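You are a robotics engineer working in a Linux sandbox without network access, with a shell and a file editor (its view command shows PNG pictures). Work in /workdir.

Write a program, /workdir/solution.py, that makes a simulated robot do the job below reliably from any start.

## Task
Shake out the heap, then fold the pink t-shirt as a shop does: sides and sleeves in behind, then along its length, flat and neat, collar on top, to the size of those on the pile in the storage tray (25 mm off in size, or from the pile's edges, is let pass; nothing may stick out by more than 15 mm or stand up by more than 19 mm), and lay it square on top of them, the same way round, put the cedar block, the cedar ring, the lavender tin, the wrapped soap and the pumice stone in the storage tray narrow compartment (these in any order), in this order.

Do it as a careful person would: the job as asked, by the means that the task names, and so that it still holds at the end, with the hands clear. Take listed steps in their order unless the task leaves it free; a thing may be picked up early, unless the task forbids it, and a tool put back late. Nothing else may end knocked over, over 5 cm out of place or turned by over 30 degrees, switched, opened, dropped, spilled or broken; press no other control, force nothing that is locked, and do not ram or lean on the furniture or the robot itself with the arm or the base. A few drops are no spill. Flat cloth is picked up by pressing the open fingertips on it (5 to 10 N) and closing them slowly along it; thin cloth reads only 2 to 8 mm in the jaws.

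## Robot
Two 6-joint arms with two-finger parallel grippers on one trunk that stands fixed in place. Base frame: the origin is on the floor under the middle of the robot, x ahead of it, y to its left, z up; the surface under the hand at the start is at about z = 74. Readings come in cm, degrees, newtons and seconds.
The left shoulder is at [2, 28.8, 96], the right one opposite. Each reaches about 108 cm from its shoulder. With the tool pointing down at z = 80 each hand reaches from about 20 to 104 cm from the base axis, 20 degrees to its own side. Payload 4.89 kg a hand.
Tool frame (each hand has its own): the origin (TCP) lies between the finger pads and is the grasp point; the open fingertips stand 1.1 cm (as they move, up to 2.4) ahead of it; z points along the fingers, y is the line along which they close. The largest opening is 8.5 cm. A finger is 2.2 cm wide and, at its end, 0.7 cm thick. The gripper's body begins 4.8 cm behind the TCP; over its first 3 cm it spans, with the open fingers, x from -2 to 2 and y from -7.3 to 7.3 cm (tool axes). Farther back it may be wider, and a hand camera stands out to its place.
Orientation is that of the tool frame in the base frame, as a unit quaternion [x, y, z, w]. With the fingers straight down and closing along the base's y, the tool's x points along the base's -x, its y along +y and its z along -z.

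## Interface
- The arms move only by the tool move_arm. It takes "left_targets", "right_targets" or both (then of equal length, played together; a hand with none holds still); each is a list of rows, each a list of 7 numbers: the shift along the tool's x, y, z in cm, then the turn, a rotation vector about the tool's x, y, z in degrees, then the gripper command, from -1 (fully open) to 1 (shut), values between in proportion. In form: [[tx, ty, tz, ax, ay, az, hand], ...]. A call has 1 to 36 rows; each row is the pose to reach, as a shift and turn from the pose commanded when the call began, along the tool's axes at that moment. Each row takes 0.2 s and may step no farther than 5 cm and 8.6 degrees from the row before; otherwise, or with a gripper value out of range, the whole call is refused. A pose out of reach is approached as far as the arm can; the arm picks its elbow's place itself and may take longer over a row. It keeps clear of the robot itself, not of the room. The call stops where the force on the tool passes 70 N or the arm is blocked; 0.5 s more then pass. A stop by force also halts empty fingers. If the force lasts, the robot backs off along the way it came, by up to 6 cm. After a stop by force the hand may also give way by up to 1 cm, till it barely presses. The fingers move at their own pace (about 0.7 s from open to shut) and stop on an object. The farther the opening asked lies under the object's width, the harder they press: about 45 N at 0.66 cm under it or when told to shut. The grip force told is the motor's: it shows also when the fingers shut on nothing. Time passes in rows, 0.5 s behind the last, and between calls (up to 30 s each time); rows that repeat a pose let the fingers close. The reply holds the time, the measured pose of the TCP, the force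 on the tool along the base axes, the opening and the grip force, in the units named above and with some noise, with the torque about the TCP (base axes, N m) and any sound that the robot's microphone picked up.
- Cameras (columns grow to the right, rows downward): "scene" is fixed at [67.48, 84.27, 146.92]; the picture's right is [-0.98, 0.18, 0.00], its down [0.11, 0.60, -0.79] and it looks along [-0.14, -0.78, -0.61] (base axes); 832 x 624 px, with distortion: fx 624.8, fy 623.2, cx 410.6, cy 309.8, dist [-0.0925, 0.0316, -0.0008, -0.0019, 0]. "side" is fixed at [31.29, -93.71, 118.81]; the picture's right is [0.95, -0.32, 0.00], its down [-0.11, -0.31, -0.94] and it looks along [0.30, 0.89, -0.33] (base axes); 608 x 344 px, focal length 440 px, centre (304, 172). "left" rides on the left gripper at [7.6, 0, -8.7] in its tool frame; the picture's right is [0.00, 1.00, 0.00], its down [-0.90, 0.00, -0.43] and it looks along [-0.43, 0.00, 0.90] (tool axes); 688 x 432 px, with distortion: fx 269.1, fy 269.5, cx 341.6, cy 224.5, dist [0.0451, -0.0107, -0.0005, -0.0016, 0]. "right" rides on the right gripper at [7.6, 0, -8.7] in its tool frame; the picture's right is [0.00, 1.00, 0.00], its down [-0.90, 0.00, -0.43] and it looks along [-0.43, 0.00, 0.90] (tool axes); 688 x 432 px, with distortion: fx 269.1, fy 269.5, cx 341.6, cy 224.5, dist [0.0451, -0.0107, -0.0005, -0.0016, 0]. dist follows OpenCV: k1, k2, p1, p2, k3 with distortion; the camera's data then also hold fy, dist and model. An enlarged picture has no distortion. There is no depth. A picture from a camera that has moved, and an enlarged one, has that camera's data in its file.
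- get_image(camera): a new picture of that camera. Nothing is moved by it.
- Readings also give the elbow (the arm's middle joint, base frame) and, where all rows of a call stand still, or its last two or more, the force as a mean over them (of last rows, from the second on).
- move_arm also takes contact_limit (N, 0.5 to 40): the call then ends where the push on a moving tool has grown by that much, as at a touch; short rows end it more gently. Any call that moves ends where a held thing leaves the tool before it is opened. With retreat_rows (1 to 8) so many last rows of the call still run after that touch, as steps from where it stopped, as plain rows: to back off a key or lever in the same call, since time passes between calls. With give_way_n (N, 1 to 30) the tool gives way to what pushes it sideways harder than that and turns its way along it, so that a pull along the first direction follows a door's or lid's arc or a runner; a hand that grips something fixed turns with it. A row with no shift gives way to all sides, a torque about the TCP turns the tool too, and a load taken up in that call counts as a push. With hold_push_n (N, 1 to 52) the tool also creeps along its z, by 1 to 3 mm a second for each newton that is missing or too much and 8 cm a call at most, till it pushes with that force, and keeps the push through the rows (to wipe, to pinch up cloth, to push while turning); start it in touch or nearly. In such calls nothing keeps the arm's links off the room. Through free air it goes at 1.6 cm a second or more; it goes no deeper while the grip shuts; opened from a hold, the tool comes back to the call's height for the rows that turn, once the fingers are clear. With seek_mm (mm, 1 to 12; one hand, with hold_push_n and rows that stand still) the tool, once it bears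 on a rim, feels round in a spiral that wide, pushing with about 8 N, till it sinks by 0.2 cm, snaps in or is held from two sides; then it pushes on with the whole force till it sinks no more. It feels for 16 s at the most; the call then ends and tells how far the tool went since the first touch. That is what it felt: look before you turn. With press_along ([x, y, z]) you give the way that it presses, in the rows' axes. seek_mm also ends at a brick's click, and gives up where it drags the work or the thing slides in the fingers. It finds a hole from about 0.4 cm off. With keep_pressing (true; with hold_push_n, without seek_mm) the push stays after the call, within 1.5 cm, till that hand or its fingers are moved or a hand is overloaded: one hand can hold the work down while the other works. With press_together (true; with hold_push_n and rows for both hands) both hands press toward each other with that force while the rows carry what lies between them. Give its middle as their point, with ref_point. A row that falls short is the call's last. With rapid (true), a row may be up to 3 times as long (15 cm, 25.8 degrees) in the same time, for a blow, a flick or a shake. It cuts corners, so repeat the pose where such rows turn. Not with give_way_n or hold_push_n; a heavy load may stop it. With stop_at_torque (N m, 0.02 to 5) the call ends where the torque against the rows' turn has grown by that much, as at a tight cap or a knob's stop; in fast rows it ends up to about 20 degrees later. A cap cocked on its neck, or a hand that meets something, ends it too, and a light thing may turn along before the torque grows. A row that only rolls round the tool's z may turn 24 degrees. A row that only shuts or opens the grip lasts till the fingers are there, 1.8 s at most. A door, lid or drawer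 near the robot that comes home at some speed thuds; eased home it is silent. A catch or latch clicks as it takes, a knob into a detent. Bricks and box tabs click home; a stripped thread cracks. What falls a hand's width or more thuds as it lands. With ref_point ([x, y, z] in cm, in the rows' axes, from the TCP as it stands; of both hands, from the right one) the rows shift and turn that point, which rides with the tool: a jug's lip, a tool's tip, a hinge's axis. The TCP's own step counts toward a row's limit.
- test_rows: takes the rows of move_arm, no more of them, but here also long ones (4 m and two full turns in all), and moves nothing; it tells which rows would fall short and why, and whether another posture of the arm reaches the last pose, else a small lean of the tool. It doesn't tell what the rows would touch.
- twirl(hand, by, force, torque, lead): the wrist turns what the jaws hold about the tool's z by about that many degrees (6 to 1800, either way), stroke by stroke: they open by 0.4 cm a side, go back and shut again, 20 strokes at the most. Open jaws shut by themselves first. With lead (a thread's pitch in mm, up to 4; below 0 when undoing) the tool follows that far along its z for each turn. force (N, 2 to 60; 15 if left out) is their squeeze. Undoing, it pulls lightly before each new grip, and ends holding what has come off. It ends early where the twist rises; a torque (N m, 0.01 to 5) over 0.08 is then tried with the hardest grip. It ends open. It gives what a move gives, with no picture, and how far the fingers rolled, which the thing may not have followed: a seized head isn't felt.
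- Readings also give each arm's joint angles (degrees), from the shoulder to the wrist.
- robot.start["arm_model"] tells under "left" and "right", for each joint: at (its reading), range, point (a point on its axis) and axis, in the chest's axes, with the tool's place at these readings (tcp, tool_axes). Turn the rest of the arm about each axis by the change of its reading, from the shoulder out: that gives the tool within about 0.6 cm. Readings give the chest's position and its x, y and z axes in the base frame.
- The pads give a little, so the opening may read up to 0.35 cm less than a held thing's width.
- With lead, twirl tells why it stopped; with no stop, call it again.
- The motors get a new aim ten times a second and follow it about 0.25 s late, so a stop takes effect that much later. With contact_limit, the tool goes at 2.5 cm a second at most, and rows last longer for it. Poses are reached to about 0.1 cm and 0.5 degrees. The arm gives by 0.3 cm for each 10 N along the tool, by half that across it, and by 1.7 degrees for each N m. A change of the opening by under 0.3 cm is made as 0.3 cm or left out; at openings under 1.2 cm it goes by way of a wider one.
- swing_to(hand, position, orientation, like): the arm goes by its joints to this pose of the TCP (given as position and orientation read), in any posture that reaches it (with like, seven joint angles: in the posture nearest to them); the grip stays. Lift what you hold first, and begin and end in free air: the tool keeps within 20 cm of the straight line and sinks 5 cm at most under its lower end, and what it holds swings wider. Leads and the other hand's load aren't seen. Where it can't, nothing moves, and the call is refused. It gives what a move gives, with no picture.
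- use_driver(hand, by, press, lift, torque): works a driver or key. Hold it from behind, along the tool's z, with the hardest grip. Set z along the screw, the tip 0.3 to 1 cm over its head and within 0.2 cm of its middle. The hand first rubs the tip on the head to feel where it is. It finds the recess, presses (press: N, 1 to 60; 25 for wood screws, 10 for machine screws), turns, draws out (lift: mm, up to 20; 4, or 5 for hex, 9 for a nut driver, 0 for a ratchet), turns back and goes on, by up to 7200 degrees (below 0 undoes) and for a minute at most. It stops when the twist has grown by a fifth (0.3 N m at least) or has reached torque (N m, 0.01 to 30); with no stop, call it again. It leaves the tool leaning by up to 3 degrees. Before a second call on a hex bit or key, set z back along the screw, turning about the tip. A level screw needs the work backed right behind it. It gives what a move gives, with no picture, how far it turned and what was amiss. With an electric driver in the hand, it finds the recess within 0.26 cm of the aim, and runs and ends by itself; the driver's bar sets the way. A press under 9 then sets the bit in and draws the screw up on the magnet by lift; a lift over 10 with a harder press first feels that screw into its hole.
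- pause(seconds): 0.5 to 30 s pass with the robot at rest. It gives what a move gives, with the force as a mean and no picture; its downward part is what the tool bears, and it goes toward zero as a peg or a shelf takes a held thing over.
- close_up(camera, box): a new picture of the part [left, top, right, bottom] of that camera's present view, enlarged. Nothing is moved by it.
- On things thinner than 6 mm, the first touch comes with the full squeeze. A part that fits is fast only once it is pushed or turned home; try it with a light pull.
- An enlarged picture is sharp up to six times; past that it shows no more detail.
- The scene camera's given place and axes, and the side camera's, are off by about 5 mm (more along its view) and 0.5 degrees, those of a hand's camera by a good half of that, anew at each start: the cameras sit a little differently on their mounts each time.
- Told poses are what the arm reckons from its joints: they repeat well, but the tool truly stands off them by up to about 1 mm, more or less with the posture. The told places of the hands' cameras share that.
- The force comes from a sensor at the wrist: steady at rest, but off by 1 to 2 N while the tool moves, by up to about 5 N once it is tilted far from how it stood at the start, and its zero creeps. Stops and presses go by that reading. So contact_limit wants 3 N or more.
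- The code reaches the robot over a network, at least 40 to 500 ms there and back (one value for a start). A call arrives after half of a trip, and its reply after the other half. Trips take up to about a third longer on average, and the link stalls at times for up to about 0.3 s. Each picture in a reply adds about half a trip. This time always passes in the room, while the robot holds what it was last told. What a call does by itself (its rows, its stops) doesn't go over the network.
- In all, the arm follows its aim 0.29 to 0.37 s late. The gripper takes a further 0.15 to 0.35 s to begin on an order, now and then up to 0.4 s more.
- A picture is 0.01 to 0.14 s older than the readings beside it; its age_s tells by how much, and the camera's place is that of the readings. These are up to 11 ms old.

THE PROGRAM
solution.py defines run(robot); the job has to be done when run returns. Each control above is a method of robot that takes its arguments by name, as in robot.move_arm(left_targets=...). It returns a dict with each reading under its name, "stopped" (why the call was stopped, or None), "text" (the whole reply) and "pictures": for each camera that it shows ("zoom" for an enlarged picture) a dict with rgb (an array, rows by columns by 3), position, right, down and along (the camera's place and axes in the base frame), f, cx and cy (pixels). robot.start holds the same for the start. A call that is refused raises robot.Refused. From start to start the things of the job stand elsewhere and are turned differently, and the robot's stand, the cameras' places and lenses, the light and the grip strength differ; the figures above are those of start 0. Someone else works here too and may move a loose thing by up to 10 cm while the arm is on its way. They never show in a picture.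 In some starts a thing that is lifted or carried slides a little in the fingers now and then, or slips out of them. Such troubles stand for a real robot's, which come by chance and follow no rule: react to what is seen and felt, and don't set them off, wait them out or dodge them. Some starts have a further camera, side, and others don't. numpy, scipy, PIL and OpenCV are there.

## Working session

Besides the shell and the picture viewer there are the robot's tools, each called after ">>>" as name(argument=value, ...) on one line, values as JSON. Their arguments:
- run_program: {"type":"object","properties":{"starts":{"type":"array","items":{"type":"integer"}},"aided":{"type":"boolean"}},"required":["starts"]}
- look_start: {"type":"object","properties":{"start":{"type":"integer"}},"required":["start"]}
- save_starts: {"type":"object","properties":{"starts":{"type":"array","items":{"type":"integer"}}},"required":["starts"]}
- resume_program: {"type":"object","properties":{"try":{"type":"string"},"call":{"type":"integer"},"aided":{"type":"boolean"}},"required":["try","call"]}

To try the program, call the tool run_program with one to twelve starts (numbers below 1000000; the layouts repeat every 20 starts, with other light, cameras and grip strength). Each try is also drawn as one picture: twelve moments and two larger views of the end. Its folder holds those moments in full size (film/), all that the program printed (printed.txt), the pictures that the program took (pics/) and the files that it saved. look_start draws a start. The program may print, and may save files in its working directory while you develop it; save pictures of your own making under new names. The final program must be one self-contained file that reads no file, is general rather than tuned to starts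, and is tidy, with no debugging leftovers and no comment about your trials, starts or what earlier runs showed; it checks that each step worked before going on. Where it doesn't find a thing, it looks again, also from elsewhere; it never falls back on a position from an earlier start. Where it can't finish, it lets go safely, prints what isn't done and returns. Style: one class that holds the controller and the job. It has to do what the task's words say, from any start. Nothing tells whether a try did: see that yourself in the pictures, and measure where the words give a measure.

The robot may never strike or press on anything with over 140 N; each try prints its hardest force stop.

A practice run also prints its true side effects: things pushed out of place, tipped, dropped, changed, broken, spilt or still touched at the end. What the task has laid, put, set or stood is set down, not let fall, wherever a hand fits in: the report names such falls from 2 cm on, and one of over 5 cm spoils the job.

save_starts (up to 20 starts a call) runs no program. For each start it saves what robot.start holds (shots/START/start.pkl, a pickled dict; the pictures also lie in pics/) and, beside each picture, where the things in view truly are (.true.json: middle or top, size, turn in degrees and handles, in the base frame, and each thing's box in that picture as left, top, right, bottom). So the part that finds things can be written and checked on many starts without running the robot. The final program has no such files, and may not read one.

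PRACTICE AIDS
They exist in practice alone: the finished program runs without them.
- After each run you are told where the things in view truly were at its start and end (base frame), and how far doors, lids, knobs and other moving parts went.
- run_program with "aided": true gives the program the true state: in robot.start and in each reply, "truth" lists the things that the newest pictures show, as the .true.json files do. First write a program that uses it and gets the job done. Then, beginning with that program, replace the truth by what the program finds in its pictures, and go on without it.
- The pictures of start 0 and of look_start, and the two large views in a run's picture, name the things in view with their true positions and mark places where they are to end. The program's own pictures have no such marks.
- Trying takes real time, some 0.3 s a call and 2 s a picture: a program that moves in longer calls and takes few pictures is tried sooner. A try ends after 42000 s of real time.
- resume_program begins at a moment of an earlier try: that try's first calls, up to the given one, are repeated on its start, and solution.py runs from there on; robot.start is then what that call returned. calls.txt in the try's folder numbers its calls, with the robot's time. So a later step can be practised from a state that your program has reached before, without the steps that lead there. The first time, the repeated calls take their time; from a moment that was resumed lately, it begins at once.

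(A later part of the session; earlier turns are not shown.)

```bash
cd /workdir; cat dev/lg.sh; cat dev/ev.sh; for s in 103 113 117 114; do echo == $s; grep -n "judge_pile\|good\|level\|PAT\|draw_shoulders\|neaten\|folding\|stopped" runs/018_start$s/log.txt | cut -c1-160 | head -30; done
```

```text
#!/bin/bash
# lg.sh RUNDIR [from-pattern]: compact log
awk -v p="${2:-.}" 'f||$0~p{f=1;print}' $1/log.txt | grep -v "photo #\|^< view_cloth\|^> view_cloth\|File \|~~\|\^\^" | awk '/^        T/{t=$0;next}{if(t)print t;t="";print}END{if(t)print t}' | sed -E "s/ +/ /g; s/\{'centre': [^]]*\], //; s/'//g; s/ e0\.[0-4]//g" | cut -c1-230
#!/bin/bash
# ev.sh RUNDIR: only the traced events, up to the small things
awk '/^ +[0-9]+s c/{split($2,a,"c");c=a[2];n=$3;next} /photo #/{next} /^        T/{next} /locate_things/{exit} {print "c" c, n, $0}' $1/log.txt | grep -v "view_cloth\|> pinch \|> release\|> measure_fold\|> end_of\|> neckband\|> match_spread\|> far_line\|> free_sh\|> stretch\|find_tub\|read_tub\|> view_pile\|< view_pile\|> judge\|> heap_top\|find_pile\|< take_lowest\|< grab" | sed -E "s/ +/ /g" | cut -c1-150
== 103
169:   5612s c179.3 #73 n15 {contact_limit:3.5} stopped in row 13 (right hand): the force on the tool changed by as mu | l [81.2 52.6 141.9 -0.6 36.1 9.1] e2.5 
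308:   level 78.0
309:> neaten (78.0) 
310:> judge_pile (78.0) 
319:< judge_pile ({left:2.8 right:1.3} 1.8 1.8) 
320:> draw_shoulders ({left:2.8 right:1.3}) 
327:> judge_pile (78.0) 
336:< judge_pile ({left:2.8 right:0.514} 1.6 2.0) 
337:> draw_shoulders ({left:2.8 right:0.514}) 
344:> judge_pile (78.0) 
353:< judge_pile ({left:1.3 right:0.764} 1.6 1.8) 
354:< neaten True 
355:   PAT
358:   11184s c366.3 #166 n15 {contact_limit:8} stopped in row 15 (left hand): the force on the tool changed by as muc | l [41.5 -30.9 79.0 92.2 -3.9 -1.3] e0.6
362:> judge_pile (78.0) 
371:< judge_pile ({left:1.3 right:0.514} 1.6 1.2) 
372:   good True
401:   11366s c410.0 #191 n15 {contact_limit:5} stopped in row 15 (right hand): the force on the tool changed by as mu | r [37.1 -18.5 74.5 91.5 0.1 -0.2] e0.2 
482:   11567s c480.3 #226 n14 {contact_limit:5} stopped in row 14 (right hand): the force on the tool changed by as mu | r [52.8 -18.1 74.9 91.6 0.1 -0.2] e0.2 
508:   11639s c504.7 #239 n14 {contact_limit:5} stopped in row 14 (right hand): the force on the tool changed by as mu | r [59.1 -17.9 74.7 91.6 0.2 -0.1] e0.1 
== 113
170:   5338s c170.8 #72 n16 {contact_limit:3.5} stopped in row 13 (right hand): the force on the tool changed by as mu | l [76.3 44.3 142.0 0.4 31.3 4.7] e2.3 F
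309:   level 78.5
310:> neaten (78.5) 
311:> judge_pile (78.5) 
321:< judge_pile ({left:3.9 right:3.7} 2.0 2.0) 
322:> draw_shoulders ({left:3.9 right:3.7}) 
329:> judge_pile (78.5) 
338:< judge_pile ({left:0.449 right:2.9} 2.0 1.8) 
339:> draw_shoulders ({left:0.449 right:2.9}) 
346:> judge_pile (78.5) 
355:< judge_pile ({left:0.949 right:1.7} 2.0 1.5) 
356:< neaten True 
357:   PAT
360:   10973s c356.5 #165 n14 {contact_limit:8} stopped in row 14 (left hand): the force on the tool changed by as muc | l [36.2 -41.1 80.0 94.8 -20.3 -7.1] e1.
364:> judge_pile (78.5) 
373:< judge_pile ({left:0.699 right:2.2} 2.0 1.0) 
374:   good True
402:   11162s c402.4 #190 n15 {contact_limit:5} stopped in row 15 (right hand): the force on the tool changed by as mu | r [30.8 -28.9 74.4 94.6 0.2 0.0] e0.1 F
433:   11250s c429.4 #203 n14 {contact_limit:5} stopped in row 10 (right hand): the force on the tool changed by as mu | r [38.8 -28.3 75.5 4.2 0.3 0.1] e0.8 F[
462:   11336s c459.2 #216 n15 {contact_limit:5} stopped in row 15 (right hand): the force on the tool changed by as mu | r [46.8 -27.7 74.5 94.6 0.1 -0.1] e0.2 
518:   11487s c510.0 #242 n15 {contact_limit:5} stopped in row 15 (right hand): the force on the tool changed by as mu | r [60.4 -26.6 74.7 94.3 0.0 -0.2] e0.2 
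== 117
169:   5725s c186.9 #73 n15 {contact_limit:3.5} stopped in row 12 (left hand): the force on the tool changed by as muc | l [77.0 46.3 142.0 -0.1 31.1 5.9] e2.9 
309:   level 77.75
310:> neaten (77.8) 
311:> judge_pile (77.8) 
321:< judge_pile ({left:4.1 right:3.6} 1.9 2.2) 
322:> draw_shoulders ({left:4.1 right:3.6}) 
329:> judge_pile (77.8) 
338:< judge_pile ({left:0.364 right:1.4} 1.9 2.0) 
339:< neaten True 
340:   PAT
343:   11318s c373.0 #154 n15 {contact_limit:8} stopped in row 15 (left hand): the force on the tool changed by as muc | l [36.3 -37.0 79.8 92.3 -17.4 -5.6] e1.
347:> judge_pile (77.8) 
356:< judge_pile ({left:0.614 right:1.4} 1.9 1.2) 
357:   good True
384:   11519s c422.4 #179 n14 {contact_limit:5} stopped in row 14 (right hand): the force on the tool changed by as mu | r [31.5 -24.7 74.5 91.9 -0.2 -0.0] e0.2
412:   11620s c456.2 #192 n15 {contact_limit:5} stopped in row 15 (right hand): the force on the tool changed by as mu | r [40.0 -24.4 74.4 91.8 -0.0 0.2] e0.1 
496:   11835s c542.4 #231 n15 {contact_limit:5} stopped in row 15 (right hand): the force on the tool changed by as mu | r [61.8 -23.8 74.7 92.1 -0.0 0.3] e0.1 
== 114
168:   5564s c173.2 #72 n15 {contact_limit:3.5} stopped in row 13 (left hand): the force on the tool changed by as muc | l [77.1 57.7 142.1 -0.1 31.3 10.3] e2.0
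204:   6462s c205.0 #82 n15 {contact_limit:3.5} stopped in row 13 (right hand): the force on the tool changed by as mu | l [76.7 57.4 141.7 -90.0 31.3 10.8] e2.
356:   level 78.25
357:> neaten (78.2) 
358:> judge_pile (78.2) 
367:< judge_pile ({left:2.1 right:4.1} 4.4 4.8) 
368:< neaten False 
369:   PAT
372:   11887s c365.8 #163 n15 {contact_limit:8} stopped in row 14 (left hand): the force on the tool changed by as muc | l [36.7 -25.9 80.5 89.6 -7.1 -2.7] e2.1
376:> judge_pile (78.2) 
386:< judge_pile ({left:2.6 right:4.4} 4.7 3.8) 
387:   good False
414:   12073s c406.1 #188 n15 {contact_limit:5} stopped in row 15 (right hand): the force on the tool changed by as mu | r [32.9 -13.0 74.5 88.4 -0.2 0.1] e0.2 
470:   12256s c463.7 #214 n15 {contact_limit:5} stopped in row 15 (right hand): the force on the tool changed by as mu | r [49.1 -13.4 74.5 88.4 0.1 0.1] e0.2 F
528:   12414s c514.7 #240 n15 {contact_limit:5} stopped in row 15 (right hand): the force on the tool changed by as mu | r [62.7 -13.8 74.7 88.5 -0.2 -0.1] e0.1
```

```bash
cd /workdir; PYTHONPATH=$PYTHONPATH:dev python3 dev/t21.py runs/018_start103:1,2 runs/018_start113:1,2 runs/018_start117:1,2 2>&1 | head
```

```text
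runs/018_start103 #133 [2.8 1.5 1.8 1.8] level 78.0 median 2.8 max 4.8
runs/018_start103 #145 [2.5 0.5 1.6 2. ] level 78.0 median 2.5 max 4.8
runs/018_start113 #132 [3.7 3.7 2.  2.2] level 78.5 median 3.0 max 5.5
runs/018_start113 #144 [0.4 2.9 2.  1.8] level 78.5 median 2.5 max 4.2
runs/018_start117 #133 [3.8 3.5 1.8 2.5] level 77.8 median 3.0 max 5.8
runs/018_start117 #145 [0.3 1.3 1.8 2. ] level 77.8 median 2.8 max 5.0
```

View /workdir/dev/o.png

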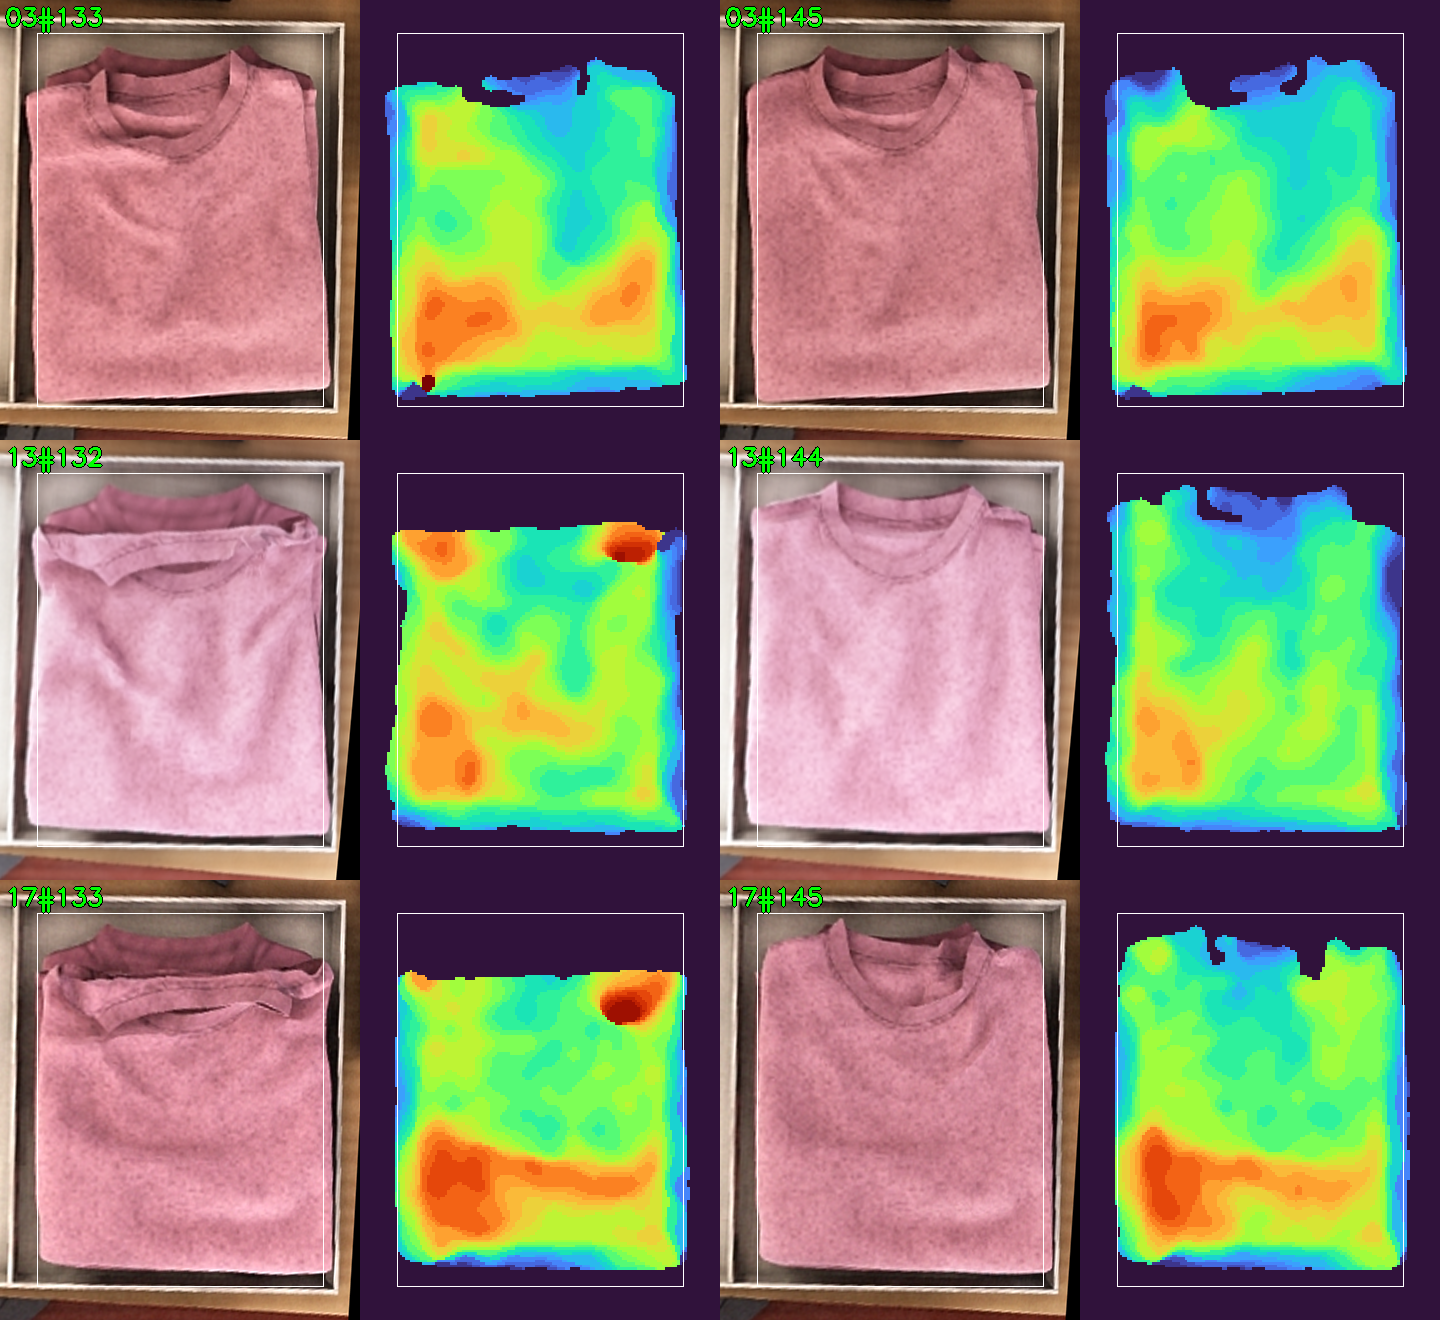

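```bash
cd /workdir; PYTHONPATH=$PYTHONPATH:dev python3 dev/t21.py runs/018_start103:4 runs/018_start113:4 runs/018_start117:3 runs/018_start114:1 2>&1 | head; for s in 101 109 114; do echo == $s; dev/ev.sh runs/018_start$s | grep -v fit_part | head -75 | cut -c1-130; done
```

```text
runs/018_start103 #170 [1.3 0.8 1.6 1. ] level 78.0 median 2.5 max 4.0
runs/018_start113 #169 [0.7 2.2 2.  1. ] level 78.5 median 2.5 max 4.0
runs/018_start117 #158 [0.3 1.3 1.8 1.2] level 77.8 median 2.8 max 4.2
runs/018_start114 #154 [2.2 4.2 4.5 4.8] level 78.2 median 2.0 max 7.0
== 101
c > survey () 
c7.9 #7 < measure_fold ([42.7 -37.4 -5.9] [36.3 27.8]) 
c10.8 #9 > move_tub ([86.4 11.2 180.0]) 
c35.8 #19 18.5 98.5 59.5 [42.7 -37.4 -5.9] [36.3 27.8] [43.5 -33.0 -7.1]
c38.8 #21 < match_spread (None None) 
c38.8 #21 area 463.3125
c38.8 #21 > grab_heap ([42.5 13.1]) 
c43.6 #26 < heap_top ([45.3 13.6] 88.0) 
c51.4 #28 > take_lowest (right) {bunched:True}
c60.9 #30 > pinch_tip (left [43.8 9.9] [-0.7 0.7]) 
c72.3 #34 > take_lowest (left) 
c83.1 #37 > pinch_tip (right [37.5 19.9] [-0.1 -1.0]) 
c96.2 #41 > take_lowest (right) 
c107.7 #44 > pinch_tip (left [39.8 15.1] [-0.6 0.8]) 
c118.2 #48 > lay_diagonal () 
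c126.1 #50 < stretch 74.7 
c138.3 #53 < match_spread (None None) 
c138.3 #53 area 1893.75
c138.3 #53 > grab_tip (<(352, 363)> <(352, 363, 2)>) 
c141.2 #56 > pinch_tip (left [28.8 20.1] [-0.9 -0.4]) 
c154.0 #59 > take_lowest (left) 
c162.8 #61 > pinch_tip (right [43.5 17.1] [0.2 -1.0]) 
c176.3 #65 > lay_diagonal () 
c184.0 #67 < stretch 74.6 
c196.4 #70 < match_spread (None None) 
c196.4 #70 area 2061.375
c196.4 #70 < free_shoulders {left:[54.0 57.4] right:[29.8 35.6]} 
c196.4 #70 > shake_by_shoulders ({left:[54.0 57.4] right:[29.8 35.6]}) 
c238.5 #87 > lay_flat () {left_yaw:0.000}
c246.2 #90 < stretch 59.4 
c259.8 #93 < match_spread (None [49.0 -5.4 87.4]) 
c259.8 #93 area 2731.25
c259.8 #93 < far_line ([58.5 -0.9] [70.8 49.6]) 
c259.8 #93 > grab_tip (<(352, 363)> <(352, 363, 2)>) 
c262.7 #96 > pinch_tip (left [25.2 -3.1] [-0.7 -0.8]) 
c272.0 #99 > take_lowest (left) 
c272.0 #99 > let_go () 
== 109
c > survey () 
c6.4 #7 < measure_fold ([53.2 -38.8 2.3] [36.0 27.6]) 
c8.9 #9 > move_tub ([95.4 9.7 180.0]) 
c31.5 #19 28.5 107.5 59.5 [53.2 -38.8 2.3] [36.0 27.6] [53.5 -34.4 2.2]
c34.7 #21 < match_spread (None None) 
c34.7 #21 area 426.3125
c34.7 #21 > grab_heap ([54.1 10.1]) 
c39.4 #26 < heap_top ([52.3 7.8] 87.5) 
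c46.6 #28 > take_lowest (right) {bunched:True}
c55.8 #30 > pinch_tip (left [42.5 2.6] [-1.0 0.3]) 
c64.2 #34 > take_lowest (left) 
c73.6 #37 > pinch_tip (right [59.0 21.1] [0.0 -1.0]) 
c81.8 #41 > take_lowest (right) 
c92.2 #44 > pinch_tip (left [59.5 11.4] [-0.5 0.9]) 
c100.4 #48 > lay_diagonal () 
c107.7 #50 < stretch 69.4 
c121.3 #53 < match_spread (None None) 
c121.3 #53 area 2434.125
c121.3 #53 > grab_tip (<(348, 375)> <(348, 375, 2)>) 
c124.3 #56 > pinch_tip (left [33.0 39.4] [-0.8 0.5]) 
c137.2 #59 > take_lowest (left) 
c145.4 #61 > pinch_tip (right [43.5 11.9] [-0.5 -0.9]) 
c155.3 #65 > lay_diagonal () 
c161.8 #67 < stretch 74.7 
c173.4 #70 < match_spread (None None) 
c173.4 #70 area 1960.625
c173.4 #70 > grab_tip (<(348, 375)> <(348, 375, 2)>) 
c175.6 #73 > pinch_tip (left [35.0 36.1] [-0.9 0.4]) 
c187.8 #76 > take_lowest (left) 
c196.1 #78 > pinch_tip (right [60.0 18.6] [0.4 -0.9]) 
c203.7 #82 > lay_diagonal () 
c211.2 #84 < stretch 73.1 
c222.8 #87 < match_spread (None None) 
c222.8 #87 area 1980.9375
c222.8 #87 < free_shoulders {left:[64.0 53.1] right:[41.5 29.1]} 
c222.8 #87 > shake_by_shoulders ({left:[64.0 53.1] right:[41.5 29.1]}) 
c263.6 #104 > lay_flat () {left_yaw:0.000}
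c270.5 #107 < stretch 58.3 
c283.6 #110 < match_spread (None [53.6 -9.3 96.8]) 
c283.6 #110 area 2731.125
c283.6 #110 < far_line ([72.0 -5.1] [65.8 51.4]) 
c283.6 #110 > pinch_line ([72.0 -5.1] [65.8 51.4]) 
c295.6 #115 > lay_flat () 
c302.8 #117 folding the shirt: what the hand held has slipped out of its fingers
c302.8 #117 > let_go () 
c313.6 #120 < match_spread (None None) 
c313.6 #120 area 528.8125
c313.6 #120 > grab_heap ([59.8 20.5]) 
c317.4 #125 < heap_top ([59.3 28.0] 86.5) 
c321.2 #127 > take_lowest (right) {bunched:True}
c321.2 #127 > let_go () 
== 114
c > survey () 
c6.5 #7 < measure_fold ([46.8 -35.0 -0.3] [36.2 27.7]) 
c8.8 #9 > move_tub ([91.4 14.0 180.0]) 
c29.4 #18 24.0 103.5 64.5 [46.8 -35.0 -0.3] [36.2 27.7] [47.4 -30.7 -1.7]
c31.8 #20 < match_spread (None None) 
c31.8 #20 area 425.1875
c31.8 #20 > grab_heap ([48.8 15.2]) 
c35.5 #25 < heap_top ([47.3 13.2] 88.0) 
c42.7 #27 > take_lowest (right) {bunched:True}
c51.7 #29 > pinch_tip (left [40.5 1.9] [-1.0 0.2]) 
c61.5 #33 > take_lowest (left) 
c71.5 #36 > pinch_tip (right [40.5 17.2] [-0.3 -1.0]) 
c85.5 #40 > take_lowest (right) 
c96.2 #43 > pinch_tip (left [39.8 11.4] [-1.0 0.3]) 
c104.5 #47 > lay_diagonal () 
c112.0 #49 < stretch 74.5 
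c123.4 #52 < match_spread (None None) 
c123.4 #52 area 1849.5
c123.4 #52 < free_shoulders {left:[61.5 59.4] right:[36.2 38.4]} 
c123.4 #52 > shake_by_shoulders ({left:[61.5 59.4] right:[36.2 38.4]}) 
c166.1 #69 > lay_flat () {left_yaw:0.000}
c173.2 #72 < stretch 60.1 
c185.8 #75 < match_spread ([47.9 -4.4 95.3] [48.6 -4.7 97.5]) 
c185.8 #75 area 2892.375
c185.8 #75 < neckband (0.017 -0.000 -0.400) 
c185.8 #75 < neckband (0.010 1.6 -1.2) 
c185.8 #75 < far_line ([68.0 0.4] [60.8 57.9]) 
c185.8 #75 > pinch_line ([68.0 0.4] [60.8 57.9]) 
c198.2 #80 > lay_flat () 
c205.0 #82 < stretch 59.3 
c217.8 #85 < match_spread ([44.5 -3.9 88.8] [49.6 -3.9 93.2]) 
c217.8 #85 area 2875.8125
c217.8 #85 < neckband (0.057 1.2 -0.800) 
c217.8 #85 < neckband (0.057 1.2 -0.000) 
c217.8 #85 < far_line ([59.2 -1.3] [60.5 59.4]) 
c217.8 #85 > fold_first_side ([59.2 -1.3] [60.5 59.4]) 
c217.8 #85 > pinch_line ([59.2 -1.3] [60.5 59.4]) 
c244.6 #94 > fold_second_side ([45.0 28.0 90.0] <(350, 381)> <(350, 381, 2)>) 
c264.1 #101 > uncurl_cuff ([38.8 42.4] [47.7 31.6]) 
c274.4 #107 < measure_fold ([43.9 28.1 91.1] [70.4 28.5]) 
c274.4 #107 widths [27. 29.3 29.3 29. 28.8 28.8 28.5 28.5 28.7 27.8 27.8 27.5 27. 26.
c274.4 #107 25.5 24.5]
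c274.4 #107 > fold_hem ([43.9 28.1 91.1] [70.4 28.5] <(350, 381)> <(350, 381, 2)>) 
c274.4 #107 < end_of ([44.3 -6.1 86.2] 11.5) 
c274.4 #107 < end_of ([42.7 61.8 91.1] 9.4) 
c302.6 #117 < measure_fold ([41.3 17.6 95.7] [38.0 30.5]) 
c302.6 #117 widths [30.6 30.5 30.2 30.4 30.1 30.2 30.2 28.7]
c304.9 #120 < measure_fold ([46.8 -35.1 -0.5] [36.1 27.8]) 
c309.4 #125 > lay_on_pile ([41.3 17.6 95.7] [38.0 30.5] <(350, 381)> <(350, 381, 2)>) 
c309.4 #125 < end_of ([39.5 32.7 95.7] 11.8) 
c352.6 #151 level 78.25
c352.6 #151 > neaten (78.2) 
c357.7 #155 < judge_pile ({left:2.1 right:4.1} 4.4 4.8) 
c357.7 #155 < neaten False 
c357.7 #155 PAT
c372.9 #168 < judge_pile ({left:2.6 right:4.4} 4.7 3.8) 
c372.9 #168 good False
```

View /workdir/dev/o.png

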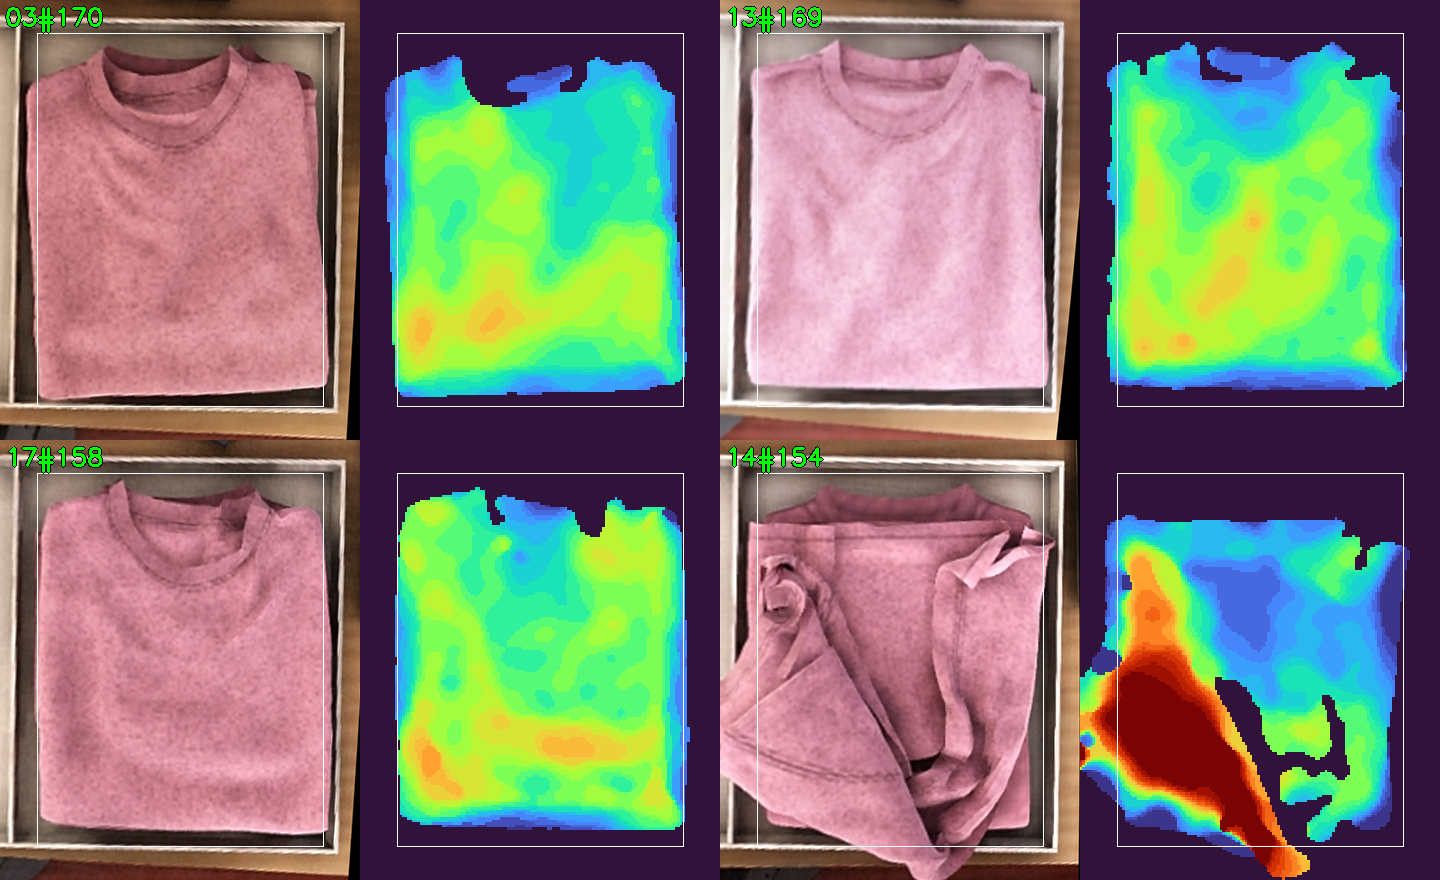

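```bash
cd /workdir; dev/lg.sh runs/018_start114 "> fold_first_side" | grep -v "fit_part" | head -75 | cut -c1-215
```

```text
> fold_first_side ([59.2 -1.3] [60.5 59.4]) 
> pinch_line ([59.2 -1.3] [60.5 59.4]) 
> pinch ({left:[60.5 59.4 74.0 -91.2 0.0 0.0] right:[59.2 -1.3 74.0 88.8 0.0 0.0]} 6.0 0.280) 
 7118s c221.0 #88 n10 | l [60.7 59.4 74.0 -91.2 0.3 -0.0] F[0.3 0.0 0.3] w6.08 g0 | r [59.2 -1.3 73.9 88.8 -0.1 -0.1] F[-0.2 -0.6 -0.9] w6.04 g0 
 T ([29.6 -4.7 74.8] [64.3 -3.3 75.3] [74.9 49.8 74.1] [42.0 49.5 74.7] [45.3 61.9 74.2]) top_z: 77.1, lies_open: 0.8}
 7258s c224.5 #89 n13 {hold_push_n:9} | l [60.6 59.4 74.1 -91.5 0.2 0.2] e0.5 F[-0.6 0.6 8.4] w1.48 g3 | r [59.3 -1.2 74.1 88.9 0.2 0.4] e0.5 F[0.3 0.7 7.8] w1.44 g3 
 T ([31.5 -5.0 74.9] [62.1 -3.2 75.2] [74.8 50.2 74.1] [43.7 49.2 74.7] [47.4 61.8 74.2]) top_z: 77.9, lies_open: 0.76}
 7513s c230.2 #90 n1 | l [60.6 59.4 74.1 -91.5 0.2 0.2] F[-0.5 0.7 8.4] w0.68 g6 | r [59.3 -1.3 74.1 88.5 0.2 0.2] F[-1.3 -0.9 7.6] w0.48 g26 
 T ([31.9 -5.0 74.9] [61.8 -3.1 75.2] [74.8 50.4 74.1] [44.2 49.2 74.7] [47.9 61.8 74.2]) top_z: 78.1, lies_open: 0.76}
 7691s c234.2 #91 n16 | l [83.8 59.9 126.4 -90.2 18.8 7.9] e0.6 F[0.2 -3.5 -0.7] w0.36 g40 | r [83.6 -3.9 126.5 89.9 30.0 9.5] e0.5 F[-0.2 4.1 -2.2] w0.48 g26 
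 T ([81.1 -4.9 95.0] [85.5 -4.8 123.6] [87.2 49.6 109.4] [78.5 44.4 82.0] [84.1 61.2 114.0]) top_z: 130.1, lies_open: 0.12}
 7921s c239.9 #92 n25 | l [33.7 58.4 75.1 -89.9 6.9 0.2] F[0.1 0.6 0.3] w0.36 g40 | r [33.4 -2.7 75.3 90.4 19.8 -0.2] F[0.2 0.2 -0.6] w0.44 g25 
 T ([63.8 -6.5 74.2] [36.8 -3.9 75.4] [51.5 49.4 75.0] [73.9 42.9 74.1] [45.3 60.8 74.2]) top_z: 79.1, lies_open: 0.72}
> release ({left:1 right:-1} 3.0) 
 7989s c242.6 #93 n7 | l [33.0 58.4 92.0 -89.8 6.0 -0.2] F[-0.4 -0.1 0.0] w3.04 g0 | r [31.7 -2.7 92.0 90.3 19.8 -0.0] F[0.5 0.7 -1.1] w2.96 g0 
 T ([63.8 -6.5 74.2] [36.9 -4.1 75.4] [51.5 49.4 75.0] [73.9 42.9 74.1] [45.3 60.8 74.2]) top_z: 76.8, lies_open: 0.73}
 7995s c244.6 #94 n6 | l [54.0 47.4 116.7 -90.2 -0.1 0.2] F[-0.5 0.0 -0.3] w8.52 g0 | r [53.9 8.4 116.8 89.7 0.2 -0.0] F[0.1 0.7 -0.9] w8.52 g0 
> fold_second_side ([45.0 28.0 90.0] <(350, 381)> <(350, 381, 2)>) 
> pinch ({left:[75.3 44.0 74.1 -90.7 -2.8 0.0] right:[65.1 -4.3 74.1 89.3 -2.8 0.0]} 4.6 0.280 {left:[73.5 44.0 74.1 -90.7 -7.0 0.1] right:[63.3 -4.2 74.1 89.3 -7.0 0.1]}) 
 8022s c247.6 #97 n10 | l [75.4 43.9 74.4 -90.4 -2.8 -0.1] F[-0.2 -0.1 0.6] w4.6 g0 | r [65.3 -4.2 74.3 89.4 -2.7 -0.1] F[0.5 -0.1 0.1] w4.64 g0 
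 T ([63.8 -6.5 74.2] [36.9 -4.1 75.4] [51.5 49.4 75.0] [73.9 42.9 74.1] [45.3 60.8 74.2]) top_z: 76.8, lies_open: 0.73}
 8159s c250.9 #98 n13 {hold_push_n:9} | l [73.5 44.0 74.1 -90.6 -6.8 -0.3] e0.6 F[1.3 -0.8 6.6] w1.48 g0 | r [63.5 -4.1 74.0 89.4 -6.3 0.4] e0.7 F[3.1 0.1 7.2] w1.48 g1 
 T ([63.6 -6.6 74.1] [37.1 -4.1 75.4] [51.5 49.4 75.0] [73.9 43.0 74.0] [45.3 60.8 74.2]) top_z: 76.8, lies_open: 0.72}
 8507s c256.6 #99 n1 | l [73.5 44.0 74.2 -90.9 -6.9 -0.4] F[-1.7 -0.5 9.1] w0.52 g6 | r [63.3 -4.2 74.0 89.4 -7.1 0.3] F[0.4 0.5 8.0] w0.68 g5 
 T ([63.4 -6.6 74.1] [37.1 -4.1 75.4] [51.5 49.4 75.0] [73.5 43.0 74.0] [45.3 60.8 74.2]) top_z: 76.8, lies_open: 0.72}
 8777s c261.4 #100 n20 | l [44.6 44.4 75.1 -90.9 20.9 0.1] F[0.7 0.1 1.0] w0.28 g40 | r [53.5 -4.1 75.1 89.3 35.1 -0.4] F[0.3 1.5 -0.4] w0.28 g39 
 T ([53.4 -6.4 75.1] [37.0 -4.1 75.4] [50.9 48.9 74.9] [44.6 43.4 75.1] [45.3 60.6 74.2]) top_z: 77.3, lies_open: 0.53}
> release ({left:1 right:-1} 3.0) 
 8877s c264.1 #101 n7 | l [42.8 44.3 92.0 -90.9 16.8 -0.1] F[-0.2 -0.3 0.1] w3.0 g0 | r [50.6 -4.1 92.0 89.3 35.2 -0.3] F[1.0 1.5 -1.4] w3.0 g0 
 T ([53.1 -6.4 75.1] [37.0 -4.1 75.4] [50.4 48.9 74.9] [45.2 43.1 76.2] [45.3 60.6 74.2]) top_z: 77.7, lies_open: 0.54}
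> uncurl_cuff ([38.8 42.4] [47.7 31.6]) 
 8923s c266.7 #103 n9 | l [47.0 41.8 75.0 -50.9 -7.0 -5.7] F[-0.5 -0.2 0.8] w1.4 g0 
 T ([53.1 -6.4 75.1] [37.0 -4.1 75.4] [50.4 48.9 74.9] [45.2 43.0 75.9] [45.3 60.6 74.2]) top_z: 77.5, lies_open: 0.54}
 9084s c270.2 #104 n14 {hold_push_n:5} | l [44.2 39.6 74.0 -51.0 -6.6 -5.4] F[0.1 0.9 2.5] w8.24 g0 
 T ([53.1 -6.4 75.1] [37.0 -4.1 75.4] [50.4 48.8 74.8] [41.4 38.8 76.2] [45.3 60.6 74.2]) top_z: 77.9, lies_open: 0.53}
 9155s c271.9 #105 n5 | l [44.1 39.6 88.0 -51.0 -6.7 -5.5] F[-0.6 0.2 -0.3] w8.24 g0 
 T ([53.2 -6.3 75.1] [37.0 -4.1 75.4] [50.5 49.0 74.7] [38.3 38.0 76.6] [45.2 60.6 74.2]) top_z: 77.6, lies_open: 0.52}
 9171s c274.4 #107 n5 | l [54.2 47.5 116.7 -89.8 -0.2 -0.2] F[-0.4 0.4 -0.1] w8.52 g0 | r [54.0 8.5 116.8 90.0 0.2 0.3] F[-0.1 0.1 -0.2] w8.52 g0 
> measure_fold ([45.0 28.0 90.0] <(29971, 2)>) 
< measure_fold ([43.9 28.1 91.1] [70.4 28.5]) 
 widths [27. 29.3 29.3 29. 28.8 28.8 28.5 28.5 28.7 27.8 27.8 27.5 27. 26.
 25.5 24.5]
> fold_hem ([43.9 28.1 91.1] [70.4 28.5] <(350, 381)> <(350, 381, 2)>) 
> end_of ([43.9 28.1 91.1] <(29971, 2)> -1) 
< end_of ([44.3 -6.1 86.2] 11.5) 
> end_of ([43.9 28.1 91.1] <(29971, 2)> 1) 
< end_of ([42.7 61.8 91.1] 9.4) 
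> pinch ({left:[55.9 -4.7 74.2 -3.8 -11.7 4.1] right:[33.0 -3.2 74.2 -3.8 0.3 4.1]} 5.0 0.280 {left:[56.0 -2.7 74.2 -3.8 -11.3 10.3] right:[33.1 -1.2 74.2 -3.8 0.7 10.3]}) 
 9209s c278.1 #110 n13 | l [55.9 -4.6 74.3 -3.8 -11.6 4.3] F[-0.5 0.3 0.5] w5.0 g0 | r [32.9 -3.3 74.5 -3.6 0.1 3.9] F[0.7 0.6 -0.3] w5.04 g0 
 T ([53.3 -6.3 75.1] [37.0 -4.1 75.4] [50.5 49.0 74.7] [38.3 38.0 76.6] [45.2 60.6 74.2]) top_z: 77.6, lies_open: 0.52}
 9349s c281.4 #111 n13 {hold_push_n:9} | l [55.9 -2.8 74.3 -3.9 -11.3 9.9] e0.5 F[-1.0 -3.7 6.6] w1.44 g3 | r [33.1 -1.1 74.2 -3.9 0.9 10.6] e0.6 F[-0.7 -2.8 7.7] w1.56 g4 
 T ([53.7 -4.2 76.7] [37.1 -2.0 77.1] [50.5 49.0 74.7] [38.4 38.0 76.6] [45.2 60.6 74.2]) top_z: 77.6, lies_open: 0.51}
 9606s c287.1 #112 n1 | l [55.9 -2.6 74.3 -3.8 -11.3 10.4] F[0.8 1.3 7.1] w0.64 g29 | r [33.2 -1.0 74.2 -3.9 0.8 10.8] F[-0.6 0.4 9.1] w0.64 g10 
 T ([53.7 -3.6 76.3] [37.3 -1.9 77.3] [50.5 49.0 74.7] [38.4 38.0 76.6] [45.2 60.6 74.2]) top_z: 77.6, lies_open: 0.51}
 9919s c294.2 #113 n32 | l [56.1 6.6 92.0 1.4 -12.1 -0.4] F[-0.7 -0.2 -0.7] w0.6 g28 | r [32.4 6.1 91.9 1.1 -0.2 -0.3] F[1.3 0.1 -1.1] w0.6 g8 
 T ([53.8 6.1 93.8] [36.5 7.9 94.2] [49.5 22.5 74.7] [37.9 10.9 76.5] [43.4 33.7 74.2]) top_z: 94.8, lies_open: 0.33}
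 10148s c297.6 #115 n12 | l [53.0 26.4 76.1 1.0 -11.8 -17.2] F[-1.3 -0.6 0.9] w0.6 g27 | r [29.3 25.9 76.0 1.0 0.3 -17.2] F[1.0 0.3 -0.4] w0.6 g8 
 T ([50.7 26.5 78.0] [33.2 28.4 77.4] [49.5 23.2 74.5] [37.8 13.5 76.0] [43.4 34.1 74.2]) top_z: 78.6, lies_open: 0.29}
> release ({left:1 right:-1} 3.0) 
 10278s c300.3 #116 n7 | l [54.0 28.0 92.0 1.0 -11.6 -0.6] F[-0.9 0.3 0.1] w3.0 g0 | r [29.2 27.4 92.0 1.0 0.5 -0.6] F[0.0 -0.1 -1.4] w3.0 g0 
 T ([50.2 31.0 75.8] [33.4 29.3 75.0] [49.5 23.1 74.5] [37.8 13.4 76.0] [43.4 34.2 74.2]) top_z: 78.0, lies_open: 0.29}
 10284s c302.6 #117 n8 | l [54.1 47.2 116.9 -90.0 -0.1 0.1] F[-0.5 -0.2 0.3] w8.48 g0 | r [54.1 8.5 116.7 90.2 -0.1 0.4] F[0.2 1.0 -0.8] w8.52 g0 
> measure_fold ([45.0 28.0 90.0] <(16793, 2)>) 
< measure_fold ([41.3 17.6 95.7] [38.0 30.5]) 
 widths [30.6 30.5 30.2 30.4 30.1 30.2 30.2 28.7]
> find_pile () 
 10294s c304.9 #120 n6 | r [46.8 -27.3 117.8 90.2 0.1 -9.5] F[0.8 0.1 -0.3] w8.52 g0 
> measure_fold ([46.8 -35.0 -0.3] <(24159, 2)>) 
< measure_fold ([46.8 -35.1 -0.5] [36.1 27.8]) 
< find_pile <(24159, 2)> 
> view_pile () 
 10300s c306.8 #122 n5 | l [47.8 13.0 116.7 -89.8 -0.2 0.5] F[-0.1 0.6 0.5] w8.48 g0 | r [46.8 -27.3 123.8 90.2 0.2 -9.6] F[0.0 0.4 -1.4] w8.52 g0 
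 10303s c307.9 #123 n2 | r [50.4 -24.9 119.7 89.8 -0.3 -9.7] F[0.8 -0.1 -0.7] w8.52 g0 
 10308s c309.4 #125 n3 | r [43.4 -31.9 119.7 89.7 -0.1 -9.3] F[0.5 0.3 -0.6] w8.52 g0 
< view_pile (<(14179, 2)> <(14179,)>) 
```

```bash
cd /workdir; cat dev/z3.py; cat dev/views.py; python3 dev/views.py runs/018_start114
```

```text
"""python3 dev/z3.py COLS RUNDIR:idx,... : orthos of the fold stages (both cameras), brightness levelled"""
import sys; sys.path.insert(0,'/workdir/dev')
from cases import *
ims=[]
for a in sys.argv[2:]:
    d,*sel=a.split(':'); d='runs/'+d.replace('s','_start'); P=photos(d); J=job(d)
    ks=[k for k in range(len(P)-1) if P[k][0]=='view_cloth' and 'left' in P[k][1] and P[k+1][0]=='view_cloth']
    for i in sel[0].split(','):
        k=ks[int(i)]
        x=(J.near+2,J.near+float(sel[1]) if len(sel)>1 else J.near+42); y=(J.middle-40,J.middle+40); res=.13
        im=pair(P[k][1],P[k+1][1],x,y,res,74.8)
        im=np.clip(im.astype('f4')*(215/np.percentile(im,97)),0,255).astype('u1')
        ims.append(label(grid(im,x,y,res),'    '+d.split('/')[-1][9:]+P[k][3]))
save('/workdir/dev/o.png',tile(ims,int(sys.argv[1])))
"""python3 dev/views.py RUNDIR [out] : all view_cloth pairs as orthos with truth marks."""
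import sys,re,glob; sys.path.insert(0,'/workdir/dev')
from vis import *
def photos(d):
    L=open(d+'/log.txt').read().split('\n')
    P=[p for p in sorted(glob.glob(d+'/pics/*.png')) if '/000_' not in p and ('left' in p or 'right' in p)]
    n=-1; ctx=''; T=None; out=[]
    for l in L:
        if l.startswith('        T'):
            T=np.array([[float(v) for v in g.split()] for g in re.findall(r'\[([-\d. ]+)\]',l)[:5]])
        if l.startswith('> '): ctx=l.split()[1]
        if l.startswith('   photo'):
            n+=1
            if n<len(P): out.append((ctx,P[n],T,l.split()[1]))
    return out
def pair(a,b,x,y,res,z=74.4):
    A,B=load(a),load(b); ia,ib=ortho(A,z,x,y,res),ortho(B,z,x,y,res)
    mid=(A['position'][1]+B['position'][1])/2
    c=int((y[1]-mid)/res); im=ib.copy(); im[:,:c]=ia[:,:c]; return im
def marks(im,T,x,y,res):
    if T is not None:
        for p,n in zip(T,'HHSSN'):
            q=(int((y[1]-p[1])/res),int((x[1]-p[0])/res)); cv2.circle(im,q,3,(0,0,255),-1); cv2.putText(im,n,(q[0]+3,q[1]),0,.5,(0,0,255),2)
    return im
def views(d,res=.22):
    P=photos(d); ims=[]
    for k in range(len(P)-1):
        if P[k][0]=='view_cloth' and 'left' in P[k][1] and P[k+1][0]=='view_cloth':
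            m=(load(P[k][1])['position']+load(P[k+1][1])['position'])/2
            x=(m[0]-36,m[0]+42); y=(m[1]-46,m[1]+46)
            ims.append(label(marks(grid(pair(P[k][1],P[k+1][1],x,y,res),x,y,res),P[k+1][2],x,y,res),'    '+d.split('/')[-1][4:]+P[k][3]))
    return ims
if __name__=='__main__':
    ims=[]
    for a in sys.argv[1:]:
        d,*sel=a.split(':'); v=views(d)
        ims+= [v[int(i)] for i in sel[0].split(',')] if sel else v
    save('/workdir/dev/o.png',tile(ims,min(4,len(ims))))
```

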